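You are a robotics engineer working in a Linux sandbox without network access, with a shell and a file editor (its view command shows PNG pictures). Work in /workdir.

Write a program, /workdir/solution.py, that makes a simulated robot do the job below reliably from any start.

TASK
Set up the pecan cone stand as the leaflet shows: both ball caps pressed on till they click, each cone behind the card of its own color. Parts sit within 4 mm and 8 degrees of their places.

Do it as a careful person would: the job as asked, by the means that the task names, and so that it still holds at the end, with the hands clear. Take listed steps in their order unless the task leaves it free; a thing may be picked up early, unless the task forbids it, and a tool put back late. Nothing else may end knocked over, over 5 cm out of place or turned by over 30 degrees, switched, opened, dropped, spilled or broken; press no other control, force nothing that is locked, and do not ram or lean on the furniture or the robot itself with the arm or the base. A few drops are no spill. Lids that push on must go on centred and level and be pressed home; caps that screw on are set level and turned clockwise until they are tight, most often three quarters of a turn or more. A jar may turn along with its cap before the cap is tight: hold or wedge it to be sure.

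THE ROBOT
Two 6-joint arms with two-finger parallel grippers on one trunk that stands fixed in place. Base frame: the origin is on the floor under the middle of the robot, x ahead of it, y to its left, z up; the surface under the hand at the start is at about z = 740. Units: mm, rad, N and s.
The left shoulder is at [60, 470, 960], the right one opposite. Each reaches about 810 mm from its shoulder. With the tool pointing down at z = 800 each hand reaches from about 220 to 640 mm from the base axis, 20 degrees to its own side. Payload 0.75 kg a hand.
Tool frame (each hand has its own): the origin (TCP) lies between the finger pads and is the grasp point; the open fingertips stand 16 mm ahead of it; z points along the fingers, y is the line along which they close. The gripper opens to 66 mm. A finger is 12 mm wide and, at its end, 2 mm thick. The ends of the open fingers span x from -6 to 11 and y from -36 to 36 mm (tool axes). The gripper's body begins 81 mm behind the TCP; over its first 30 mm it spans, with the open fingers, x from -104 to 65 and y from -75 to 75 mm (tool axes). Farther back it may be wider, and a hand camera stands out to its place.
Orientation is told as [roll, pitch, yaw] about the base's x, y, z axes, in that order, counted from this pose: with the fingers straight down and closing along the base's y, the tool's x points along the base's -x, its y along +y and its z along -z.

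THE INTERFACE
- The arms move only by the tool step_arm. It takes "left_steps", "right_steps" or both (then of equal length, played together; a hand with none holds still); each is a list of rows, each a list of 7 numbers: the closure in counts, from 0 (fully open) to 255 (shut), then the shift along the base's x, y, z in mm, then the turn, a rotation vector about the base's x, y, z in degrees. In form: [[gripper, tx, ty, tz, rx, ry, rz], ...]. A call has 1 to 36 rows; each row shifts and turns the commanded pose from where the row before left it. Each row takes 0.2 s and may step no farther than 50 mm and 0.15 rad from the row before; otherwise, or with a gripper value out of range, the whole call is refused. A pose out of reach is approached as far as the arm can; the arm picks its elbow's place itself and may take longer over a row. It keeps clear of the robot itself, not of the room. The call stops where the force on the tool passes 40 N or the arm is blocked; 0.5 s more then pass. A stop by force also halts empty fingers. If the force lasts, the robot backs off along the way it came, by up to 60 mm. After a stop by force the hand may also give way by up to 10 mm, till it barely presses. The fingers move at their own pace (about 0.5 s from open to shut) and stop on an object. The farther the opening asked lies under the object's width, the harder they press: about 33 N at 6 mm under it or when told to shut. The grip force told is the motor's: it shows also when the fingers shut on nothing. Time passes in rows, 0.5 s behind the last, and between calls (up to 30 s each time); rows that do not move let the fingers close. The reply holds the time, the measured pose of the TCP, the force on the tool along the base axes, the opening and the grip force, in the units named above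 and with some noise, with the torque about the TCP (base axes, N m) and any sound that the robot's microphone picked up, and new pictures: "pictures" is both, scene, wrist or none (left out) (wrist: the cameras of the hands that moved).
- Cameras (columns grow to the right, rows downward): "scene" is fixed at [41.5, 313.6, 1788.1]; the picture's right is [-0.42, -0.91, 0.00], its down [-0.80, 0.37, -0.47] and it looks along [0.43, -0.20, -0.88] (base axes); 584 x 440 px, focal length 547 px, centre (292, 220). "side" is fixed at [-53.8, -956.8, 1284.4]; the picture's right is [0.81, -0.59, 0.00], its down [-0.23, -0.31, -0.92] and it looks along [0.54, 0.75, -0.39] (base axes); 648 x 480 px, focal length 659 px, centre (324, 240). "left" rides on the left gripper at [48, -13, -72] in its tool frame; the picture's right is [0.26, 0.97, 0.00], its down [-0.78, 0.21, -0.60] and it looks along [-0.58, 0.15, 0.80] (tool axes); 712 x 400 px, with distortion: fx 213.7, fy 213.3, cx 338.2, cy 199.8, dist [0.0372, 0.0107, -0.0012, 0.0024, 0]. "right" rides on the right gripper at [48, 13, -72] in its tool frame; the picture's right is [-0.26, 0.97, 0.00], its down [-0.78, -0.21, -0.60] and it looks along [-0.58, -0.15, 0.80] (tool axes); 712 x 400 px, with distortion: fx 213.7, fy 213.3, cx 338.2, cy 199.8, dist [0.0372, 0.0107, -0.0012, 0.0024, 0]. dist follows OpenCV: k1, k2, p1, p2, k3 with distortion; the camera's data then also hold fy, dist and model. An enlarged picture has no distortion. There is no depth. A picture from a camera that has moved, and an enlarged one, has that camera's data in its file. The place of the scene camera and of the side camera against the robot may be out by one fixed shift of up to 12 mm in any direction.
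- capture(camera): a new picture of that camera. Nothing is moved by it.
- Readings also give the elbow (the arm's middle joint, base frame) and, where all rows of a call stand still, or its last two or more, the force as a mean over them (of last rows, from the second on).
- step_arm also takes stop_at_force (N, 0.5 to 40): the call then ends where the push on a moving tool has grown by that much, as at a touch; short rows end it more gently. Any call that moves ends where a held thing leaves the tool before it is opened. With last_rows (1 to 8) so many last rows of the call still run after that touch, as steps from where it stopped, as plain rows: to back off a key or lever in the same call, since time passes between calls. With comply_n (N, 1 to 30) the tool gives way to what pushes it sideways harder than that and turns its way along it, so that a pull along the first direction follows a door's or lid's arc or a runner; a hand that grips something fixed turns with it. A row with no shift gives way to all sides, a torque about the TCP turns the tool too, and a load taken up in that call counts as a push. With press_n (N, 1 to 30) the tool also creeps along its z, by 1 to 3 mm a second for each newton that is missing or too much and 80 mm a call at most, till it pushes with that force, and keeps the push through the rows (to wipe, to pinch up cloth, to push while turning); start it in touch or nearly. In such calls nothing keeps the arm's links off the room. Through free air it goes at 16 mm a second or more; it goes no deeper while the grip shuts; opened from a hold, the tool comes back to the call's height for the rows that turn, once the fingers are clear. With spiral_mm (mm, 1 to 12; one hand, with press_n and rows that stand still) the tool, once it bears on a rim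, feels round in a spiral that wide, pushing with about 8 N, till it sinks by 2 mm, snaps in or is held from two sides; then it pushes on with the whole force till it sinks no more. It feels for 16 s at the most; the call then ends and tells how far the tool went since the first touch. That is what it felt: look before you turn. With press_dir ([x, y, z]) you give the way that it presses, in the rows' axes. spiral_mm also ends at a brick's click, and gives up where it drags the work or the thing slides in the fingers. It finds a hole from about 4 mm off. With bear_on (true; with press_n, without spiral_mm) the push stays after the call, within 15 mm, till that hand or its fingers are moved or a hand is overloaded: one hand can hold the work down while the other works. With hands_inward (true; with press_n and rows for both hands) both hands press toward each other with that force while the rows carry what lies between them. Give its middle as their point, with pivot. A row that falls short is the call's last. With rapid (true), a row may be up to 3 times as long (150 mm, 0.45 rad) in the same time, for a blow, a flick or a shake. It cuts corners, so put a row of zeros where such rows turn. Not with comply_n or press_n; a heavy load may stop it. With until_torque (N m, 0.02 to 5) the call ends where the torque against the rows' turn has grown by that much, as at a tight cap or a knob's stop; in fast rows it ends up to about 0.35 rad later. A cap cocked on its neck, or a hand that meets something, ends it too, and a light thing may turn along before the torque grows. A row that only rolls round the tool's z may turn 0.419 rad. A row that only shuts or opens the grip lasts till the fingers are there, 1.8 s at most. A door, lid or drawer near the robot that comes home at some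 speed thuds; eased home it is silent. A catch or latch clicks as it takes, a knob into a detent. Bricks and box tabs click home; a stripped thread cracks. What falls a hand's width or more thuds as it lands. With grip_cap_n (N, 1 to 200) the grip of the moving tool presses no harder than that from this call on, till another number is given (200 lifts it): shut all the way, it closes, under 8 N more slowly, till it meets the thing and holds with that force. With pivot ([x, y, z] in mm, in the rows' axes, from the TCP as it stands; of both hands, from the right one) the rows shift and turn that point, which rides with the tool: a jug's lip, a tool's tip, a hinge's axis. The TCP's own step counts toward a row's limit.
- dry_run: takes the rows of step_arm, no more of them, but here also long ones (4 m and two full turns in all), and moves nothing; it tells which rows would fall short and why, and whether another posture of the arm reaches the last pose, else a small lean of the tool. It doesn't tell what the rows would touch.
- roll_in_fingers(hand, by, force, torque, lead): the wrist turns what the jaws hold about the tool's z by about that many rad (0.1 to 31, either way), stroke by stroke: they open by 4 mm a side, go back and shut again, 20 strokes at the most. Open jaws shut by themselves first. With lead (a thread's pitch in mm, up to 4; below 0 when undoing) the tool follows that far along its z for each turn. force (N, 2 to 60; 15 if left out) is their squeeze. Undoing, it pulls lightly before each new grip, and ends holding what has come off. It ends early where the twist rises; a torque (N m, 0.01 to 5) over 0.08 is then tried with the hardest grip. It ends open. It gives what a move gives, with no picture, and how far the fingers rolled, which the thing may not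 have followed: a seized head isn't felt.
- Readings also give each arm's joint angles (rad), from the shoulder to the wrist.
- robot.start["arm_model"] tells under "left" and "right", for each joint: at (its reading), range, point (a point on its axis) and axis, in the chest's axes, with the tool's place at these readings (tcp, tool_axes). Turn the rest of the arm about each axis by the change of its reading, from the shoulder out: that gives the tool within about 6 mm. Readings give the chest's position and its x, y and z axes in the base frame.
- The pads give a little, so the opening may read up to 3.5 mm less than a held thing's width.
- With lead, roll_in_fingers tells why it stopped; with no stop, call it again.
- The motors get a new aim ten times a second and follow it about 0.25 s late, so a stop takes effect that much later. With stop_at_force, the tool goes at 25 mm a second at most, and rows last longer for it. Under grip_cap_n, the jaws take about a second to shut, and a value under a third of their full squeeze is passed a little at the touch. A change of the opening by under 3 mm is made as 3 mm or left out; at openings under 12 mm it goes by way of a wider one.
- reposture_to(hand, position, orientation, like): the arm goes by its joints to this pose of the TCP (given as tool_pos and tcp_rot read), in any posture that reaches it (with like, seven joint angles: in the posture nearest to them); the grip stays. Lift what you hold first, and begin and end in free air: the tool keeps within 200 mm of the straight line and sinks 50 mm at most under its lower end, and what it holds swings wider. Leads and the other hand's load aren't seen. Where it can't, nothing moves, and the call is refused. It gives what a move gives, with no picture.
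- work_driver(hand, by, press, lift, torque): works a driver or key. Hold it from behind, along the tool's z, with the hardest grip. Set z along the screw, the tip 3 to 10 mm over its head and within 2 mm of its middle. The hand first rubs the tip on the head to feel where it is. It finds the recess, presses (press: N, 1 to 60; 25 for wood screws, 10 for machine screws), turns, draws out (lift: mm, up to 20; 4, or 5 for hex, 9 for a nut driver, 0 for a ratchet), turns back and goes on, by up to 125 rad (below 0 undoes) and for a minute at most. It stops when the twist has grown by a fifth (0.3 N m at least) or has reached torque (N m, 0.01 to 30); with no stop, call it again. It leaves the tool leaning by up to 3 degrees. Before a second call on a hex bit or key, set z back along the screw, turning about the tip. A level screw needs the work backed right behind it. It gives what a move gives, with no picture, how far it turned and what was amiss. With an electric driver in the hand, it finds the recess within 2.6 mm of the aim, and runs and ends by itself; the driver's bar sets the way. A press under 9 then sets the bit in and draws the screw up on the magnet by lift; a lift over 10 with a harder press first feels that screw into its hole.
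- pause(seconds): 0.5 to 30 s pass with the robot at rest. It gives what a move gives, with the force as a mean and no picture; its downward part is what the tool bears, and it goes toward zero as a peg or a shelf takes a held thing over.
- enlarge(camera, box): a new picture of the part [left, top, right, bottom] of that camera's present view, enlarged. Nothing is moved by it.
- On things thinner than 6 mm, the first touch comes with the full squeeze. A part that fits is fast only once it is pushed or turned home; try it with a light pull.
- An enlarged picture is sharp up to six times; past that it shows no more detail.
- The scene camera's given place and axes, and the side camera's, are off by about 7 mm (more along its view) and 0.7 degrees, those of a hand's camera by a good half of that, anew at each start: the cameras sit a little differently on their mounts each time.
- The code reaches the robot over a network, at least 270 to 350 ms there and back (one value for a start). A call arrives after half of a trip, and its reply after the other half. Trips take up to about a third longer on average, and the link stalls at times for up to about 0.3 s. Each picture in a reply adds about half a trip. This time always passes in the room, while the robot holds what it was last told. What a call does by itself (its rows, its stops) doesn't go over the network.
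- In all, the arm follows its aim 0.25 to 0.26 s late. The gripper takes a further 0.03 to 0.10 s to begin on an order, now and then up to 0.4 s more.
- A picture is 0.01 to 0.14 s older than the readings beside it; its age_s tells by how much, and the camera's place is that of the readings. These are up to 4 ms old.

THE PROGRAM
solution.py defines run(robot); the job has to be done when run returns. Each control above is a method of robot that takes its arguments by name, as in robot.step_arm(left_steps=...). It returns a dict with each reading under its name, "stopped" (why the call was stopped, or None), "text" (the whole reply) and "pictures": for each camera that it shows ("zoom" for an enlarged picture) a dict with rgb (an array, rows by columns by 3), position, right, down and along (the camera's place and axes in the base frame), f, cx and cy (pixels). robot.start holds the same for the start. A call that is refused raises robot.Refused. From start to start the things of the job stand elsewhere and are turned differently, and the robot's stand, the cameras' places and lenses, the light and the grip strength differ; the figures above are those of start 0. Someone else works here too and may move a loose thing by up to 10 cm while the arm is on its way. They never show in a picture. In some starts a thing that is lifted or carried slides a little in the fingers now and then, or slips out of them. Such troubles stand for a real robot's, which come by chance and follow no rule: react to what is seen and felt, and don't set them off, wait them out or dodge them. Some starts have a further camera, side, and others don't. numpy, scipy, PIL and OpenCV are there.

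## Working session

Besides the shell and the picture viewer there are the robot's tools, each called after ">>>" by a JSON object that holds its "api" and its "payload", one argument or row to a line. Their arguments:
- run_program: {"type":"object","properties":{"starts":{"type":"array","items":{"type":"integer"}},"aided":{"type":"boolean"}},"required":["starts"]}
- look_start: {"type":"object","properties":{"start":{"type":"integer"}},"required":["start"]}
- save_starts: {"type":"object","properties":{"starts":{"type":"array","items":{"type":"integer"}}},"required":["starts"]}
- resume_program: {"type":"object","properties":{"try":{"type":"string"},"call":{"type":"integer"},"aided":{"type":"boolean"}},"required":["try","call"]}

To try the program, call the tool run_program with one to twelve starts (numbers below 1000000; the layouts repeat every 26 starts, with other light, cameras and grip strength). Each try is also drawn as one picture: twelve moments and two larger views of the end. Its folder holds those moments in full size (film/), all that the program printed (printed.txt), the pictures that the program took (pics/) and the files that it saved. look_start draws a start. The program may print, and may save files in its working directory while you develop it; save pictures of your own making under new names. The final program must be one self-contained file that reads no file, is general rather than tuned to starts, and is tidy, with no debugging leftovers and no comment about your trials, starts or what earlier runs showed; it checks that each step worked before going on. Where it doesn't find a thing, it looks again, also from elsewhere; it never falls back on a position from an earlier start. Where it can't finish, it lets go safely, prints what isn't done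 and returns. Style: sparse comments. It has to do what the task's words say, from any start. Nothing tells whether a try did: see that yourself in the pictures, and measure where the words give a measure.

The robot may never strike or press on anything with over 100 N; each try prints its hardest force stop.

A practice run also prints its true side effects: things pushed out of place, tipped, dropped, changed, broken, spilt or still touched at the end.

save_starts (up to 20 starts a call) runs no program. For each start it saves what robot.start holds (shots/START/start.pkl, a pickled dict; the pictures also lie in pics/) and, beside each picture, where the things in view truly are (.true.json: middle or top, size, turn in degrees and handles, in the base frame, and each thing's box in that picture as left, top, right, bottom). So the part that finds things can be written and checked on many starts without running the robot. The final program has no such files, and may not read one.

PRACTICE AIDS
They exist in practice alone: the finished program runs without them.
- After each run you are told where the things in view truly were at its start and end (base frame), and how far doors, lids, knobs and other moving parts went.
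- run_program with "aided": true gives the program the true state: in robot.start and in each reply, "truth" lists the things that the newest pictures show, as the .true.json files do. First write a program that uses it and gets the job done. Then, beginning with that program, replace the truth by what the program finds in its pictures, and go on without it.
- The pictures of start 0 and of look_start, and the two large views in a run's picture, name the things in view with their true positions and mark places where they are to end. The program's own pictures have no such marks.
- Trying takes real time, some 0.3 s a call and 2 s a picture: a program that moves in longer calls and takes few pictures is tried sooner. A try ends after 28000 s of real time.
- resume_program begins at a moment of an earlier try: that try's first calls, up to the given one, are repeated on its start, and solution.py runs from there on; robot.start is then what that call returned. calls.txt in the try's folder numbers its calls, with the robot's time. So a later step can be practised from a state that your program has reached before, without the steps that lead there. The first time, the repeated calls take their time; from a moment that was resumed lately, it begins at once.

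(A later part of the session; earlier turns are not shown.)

View /tmp/v.jpg

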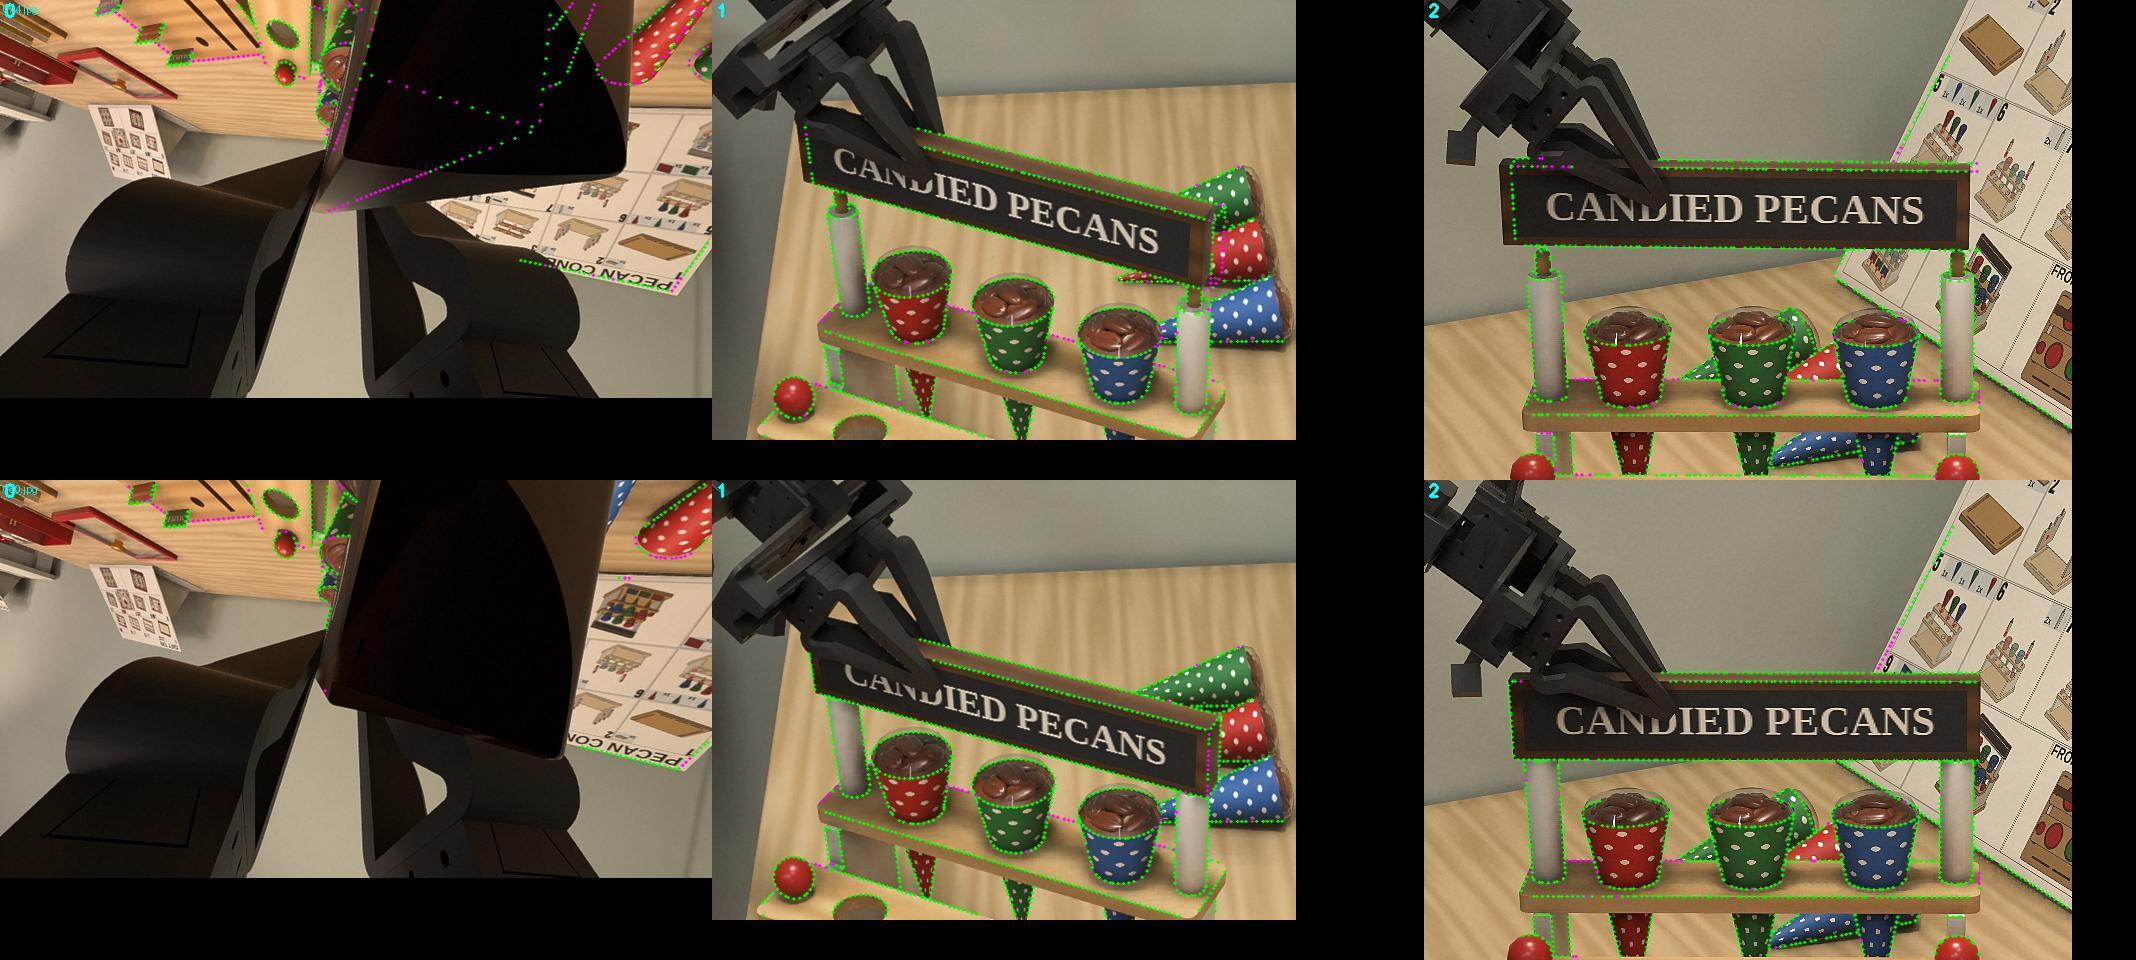

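```bash
cd /workdir && ls && wc -l src/* && cat src/a_geom.py src/b_shape.py
```

```text
dev
lay.py
mont.py
pics
runs
shots
solution.py
src
start0
   110 src/a_geom.py
   166 src/b_shape.py
   140 src/c_parts.py
   555 src/d_vision.py
   281 src/e_arm.py
   221 src/f_sight.py
   246 src/g_motion.py
   301 src/h_plan.py
   207 src/i_skill.py
   434 src/j_job.py
  2661 total
import re
from contextlib import suppress
from copy import copy
from functools import cache, cached_property
from itertools import product

import cv2
import numpy as np
from scipy.sparse import csr_array
from scipy.sparse.csgraph import dijkstra
from scipy.spatial import ConvexHull
from scipy.spatial.transform import Rotation

# ---------------------------------------------------------------- geometry

X, Y, Z = np.eye(3)
DOWN = np.diag([-1.0, 1.0, -1.0])
rad, deg, norm = np.radians, np.degrees, np.linalg.norm


def rx(a):
    c, s = np.cos(a), np.sin(a)
    return np.array([[1, 0, 0], [0, c, -s], [0, s, c]])


def ry(a):
    c, s = np.cos(a), np.sin(a)
    return np.array([[c, 0, s], [0, 1, 0], [-s, 0, c]])


def rz(a):
    c, s = np.cos(a), np.sin(a)
    return np.array([[c, -s, 0], [s, c, 0], [0, 0, 1]])


def rot(v):
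    return cv2.Rodrigues(np.asarray(v, float))[0]


def rotvec(R):
    return Rotation.from_matrix(R).as_rotvec()


def pose(R=None, p=(0, 0, 0)):
    T = np.eye(4)
    if R is not None:
        T[:3, :3] = R
    T[:3, 3] = p
    return T


def at(x=0.0, y=0.0, z=0.0, yaw=0.0):
    return pose(rz(yaw), (x, y, z))


def raised(T, height):
    return at(z=height) @ T


def backed(T, distance):
    return T @ at(z=-distance)


def inv(T):
    return pose(T[:3, :3].T, -T[:3, :3].T @ T[:3, 3])


def squared_up(T):
    U, _, V = np.linalg.svd(T[:3, :3])
    return pose(U @ V, T[:3, 3])


def apply(T, P):
    return np.asarray(P) @ T[:3, :3].T + T[:3, 3]


def unit(v):
    return v / np.maximum(norm(v, axis=-1, keepdims=True), 1e-12)


def wrap(a):
    return (a + np.pi) % (2 * np.pi) - np.pi


def yaw_of(T):
    return np.arctan2(T[1, 0] - T[0, 1], T[0, 0] + T[1, 1])


def tilt_of(T):
    return np.arccos(np.clip(T[2, 2], -1, 1))


def twist(xi, pivot):
    """The motion that turns by xi[3:] about pivot and shifts by xi[:3]."""
    R = rot(xi[3:])
    return pose(R, pivot + xi[:3] - R @ pivot)


def untwist(M, pivot):
    return np.r_[apply(M, pivot) - pivot, rotvec(M[:3, :3])]


def between(A, B, t):
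    R = rot(t * rotvec(B[:3, :3] @ A[:3, :3].T)) @ A[:3, :3]
    return pose(R, A[:3, 3] + t * (B[:3, 3] - A[:3, 3]))


def turn_onto(a, b):
    axis = np.cross(a, b)
    return rot(unit(axis) * np.arctan2(norm(axis), a @ b))


# ---------------------------------------------------------------- shapes

def circle(n):
    a = (np.arange(n) + 0.5) * 2 * np.pi / n
    return np.c_[np.cos(a), np.sin(a), 0 * a]


class Shape:
    """A rigid thing: sampled edges for the cameras, convex solids for hiding and collisions."""

    def __init__(self):
        # edge columns: point, tangent, normal of face one and of face two, spacing, face one is brighter
        self.edges = np.zeros((0, 14))
        # outline columns: point on the axis, radius, slope, spacing
        self.outlines = np.zeros((0, 6))
        self.lines, self.knobs, self.solids, self.corners = [], [], [], []

    def add(self, P, t, n1, n2, gap, bright):
        rows = np.zeros((len(P), 14))
        rows[:, 0:3], rows[:, 3:6], rows[:, 6:9], rows[:, 9:12] = P, t, n1, n2
        rows[:, 12], rows[:, 13] = gap, bright
        self.edges = np.vstack([self.edges, rows])

    def line(self, a, b, n1, n2, bright=False, gap=1.5):
        a, b = np.array(a, float), np.array(b, float)
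        n = max(1, round(norm(b - a) / gap - 0.1))
        self.lines.append((a, b))
        self.add(a + np.outer((np.arange(n) + 0.5) / n, b - a), unit(b - a), n1, n2, gap, bright)

    def ring(self, centre, r, wall, face=Z, bright=False):
        n = max(16, round(r * 4 / 8) * 8)
        out = circle(n)
        self.add(centre + r * out, np.cross(Z, out), face, wall * out, 2 * np.pi * r / n, bright)

    def rim(self, x, y, z, dx, dy, wall, corner=0.0):
        """The edges of a level rectangle; its walls face out (1) or in (-1)."""
        for n, t, half, length in ((X, Y, dx, dy), (-X, Y, dx, dy), (Y, X, dy, dx), (-Y, X, dy, dx)):
            mid = np.array([x, y, z]) + n * half / 2
            if length > 5:
                reach = t * (length / 2 - corner)
                self.line(mid - reach, mid + reach, Z, wall * n, True)

    def prism(self, outline, thick, frame):
        """The edges of a counter-clockwise outline drawn out along the z of frame."""
        P = np.c_[outline, np.zeros(len(outline))] @ frame.T
        ez = frame[:, 2]
        sides = np.cross(unit(np.roll(P, -1, 0) - P), ez)
        for i, (a, b) in enumerate(zip(P, np.roll(P, -1, 0))):
            for s in (1, -1):
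                self.line(a + s * ez * thick / 2, b + s * ez * thick / 2, sides[i], s * ez)
            if thick > 5:
                self.line(a - ez * thick / 2, a + ez * thick / 2, sides[i], sides[i - 1])

    def solid(self, points):
        points = np.array(points, float)
        self.solids.append(np.unique(ConvexHull(points).equations.round(5), axis=0))
        self.corners.append(points)

    def box(self, xs, ys, zs):
        self.solid([(x, y, z) for x in xs for y in ys for z in zs])

    def turned(self, x, y, z0, r0, z1, r1, drawn=True):
        """An upright cylinder or cone."""
        n = round((z1 - z0) / 1.5 - 0.1)
        t = (np.arange(n) + 0.5) / n
        one = np.ones(n)
        rows = np.c_[x * one, y * one, z0 + t * (z1 - z0), r0 + t * (r1 - r0), one * (r1 - r0) / (z1 - z0), 1.5 * one]
        if drawn:
            self.outlines = np.vstack([self.outlines, rows])
        a = np.arange(10) * np.pi / 5
        self.solid([(x + r * np.cos(b), y + r * np.sin(b), z) for z, r in ((z0, r0), (z1, r1)) for b in a])

    def knob(self, *profile):
        """A convex turned thing that shows only by its outline, from pairs of radius and height."""
        self.knobs.append(np.vstack([r * circle(32) + z * Z for r, z in profile]))
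        self.solid(np.vstack([r * circle(8) + z * Z for r, z in profile]))

    def peg(self, x, y, z0, z1):
        self.turned(x, y, z0, 4.0, z1 - 2, 4.0)
        self.ring(np.array([x, y, z1]), 2.4, 1)

    def seen_from(self, eye):
        """Edge points facing eye: points, tangents, directions into face one, spacings, polarities."""
        E = self.edges
        ray = unit(eye - E[:, :3])
        one, two = (ray * E[:, 6:9]).sum(1), (ray * E[:, 9:12]).sum(1)
        into = np.cross(E[:, 3:6], E[:, 6:9])
        into *= -np.sign((into * E[:, 9:12]).sum(1))[:, None]
        keep = (np.maximum(one, two) > 0.05) & (np.minimum(abs(one), abs(two) + E[:, 13]) > 0.04)
        parts = [np.c_[E[:, :6], into, E[:, 12], E[:, 13] * (one > 0.1)][keep]]
        O = self.outlines
        if len(O):
            d = eye - O[:, :3]
            cos = (O[:, 3] + O[:, 4] * d[:, 2]) / np.maximum(np.hypot(d[:, 0], d[:, 1]), 1e-6)
            for s in (1, -1):
                a = np.arctan2(d[:, 1], d[:, 0]) + s * np.arccos(np.clip(cos, -1, 1))
                out = np.c_[np.cos(a), np.sin(a), 0 * a]
                rows = np.c_[O[:, :3] + out * O[:, 3:4], unit(Z + out * O[:, 4:5]), -out, O[:, 5], 0 * a]
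                parts.append(rows[abs(cos) < 0.9])
        for P in self.knobs:
            frame = turn_onto(Z, unit(self.middle - eye))
            Q, flat = (P - eye) @ frame, frame[:, :2].T
            sides = ConvexHull(Q[:, :2] / Q[:, 2:] * norm(self.middle - eye)).equations
            out = circle(48)[:, :2]
            side = sides[(out @ sides[:, :2].T / sides[:, 2]).argmin(1)]
            r = -side[:, 2:] / (out * side[:, :2]).sum(1, keepdims=True)
            parts.append(np.c_[self.middle + r * out @ flat, side[:, 1::-1] * [1, -1] @ flat, -side[:, :2] @ flat, r / 7.6, 0 * r])
        return np.vstack(parts)

    def bound(self, pitch=5.0):
        P = np.vstack(self.corners)
        self.middle = (P.min(0) + P.max(0)) / 2
        self.radius = norm(P - self.middle, axis=1).max()
        self.box_half = np.ptp(P, axis=0) / 2
        self.ends = np.outer([0.9, -0.9], self.box_half * (self.box_half > 25) * [1, 1, 0])
        self.wires = np.unique(np.vstack([hull_wires(c, pitch) for c in self.corners]).round(2), axis=0)
        return self


def hull_wires(corners, pitch):
    """Points along the edges of a convex solid."""
    hull = ConvexHull(corners)
    points = [corners]
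    for face, plane, neighbours in zip(hull.simplices, hull.equations, hull.neighbors):
        for k, other in enumerate(neighbours):
            a, b = corners[np.sort(np.delete(face, k))]
            if plane[:3] @ hull.equations[other, :3] < 0.999:
                points.append(np.linspace(a, b, int(norm(b - a) / pitch) + 2))
    return np.vstack(points)


def depth_in(shape, P):
    """How far the points lie inside the shape; below zero outside."""
    return np.max([-(P @ S[:, :3].T + S[:, 3]).max(1) for S in shape.solids], axis=0)


def hides(shape, eye, P, grow):
    """Which points the shape hides from eye, all in its own frame."""
    d = P - eye
    along = np.clip(d @ (shape.middle - eye) / (d * d).sum(1), 0, 1)
    near = np.flatnonzero(norm(eye + d * along[:, None] - shape.middle, axis=1) < shape.radius + max(grow, 0))
    hidden = np.zeros(len(P), bool)
    if len(near):
        d = d[near]
        end = 1 - 1.0 / norm(d, axis=1)
        for S in shape.solids:
            rate = d @ S[:, :3].T + 1e-9
            t = (grow - S[:, :3] @ eye - S[:, 3]) / rate
            enter = np.where(rate < 0, t, 0).max(1)
            leave = np.where(rate > 0, t, 1).min(1)
            hidden[near] |= (enter < np.minimum(leave, end)) & (enter > 0)
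    return hidden


def gap(a, b, limit):
    """About the least distance between two things, up to limit; below zero where they overlap."""
    if norm(a.middle - b.middle) > a.shape.radius + b.shape.radius + limit:
        return limit
    for one, other in ((a, b), (b, a)):
        P = apply(inv(other.T) @ one.T, one.shape.wires)
        P = P[(abs(P - other.shape.middle) < other.shape.box_half + max(limit, 0)).all(1)]
        if len(P):
            limit = min(limit, -depth_in(other.shape, P).max())
    return limit
```

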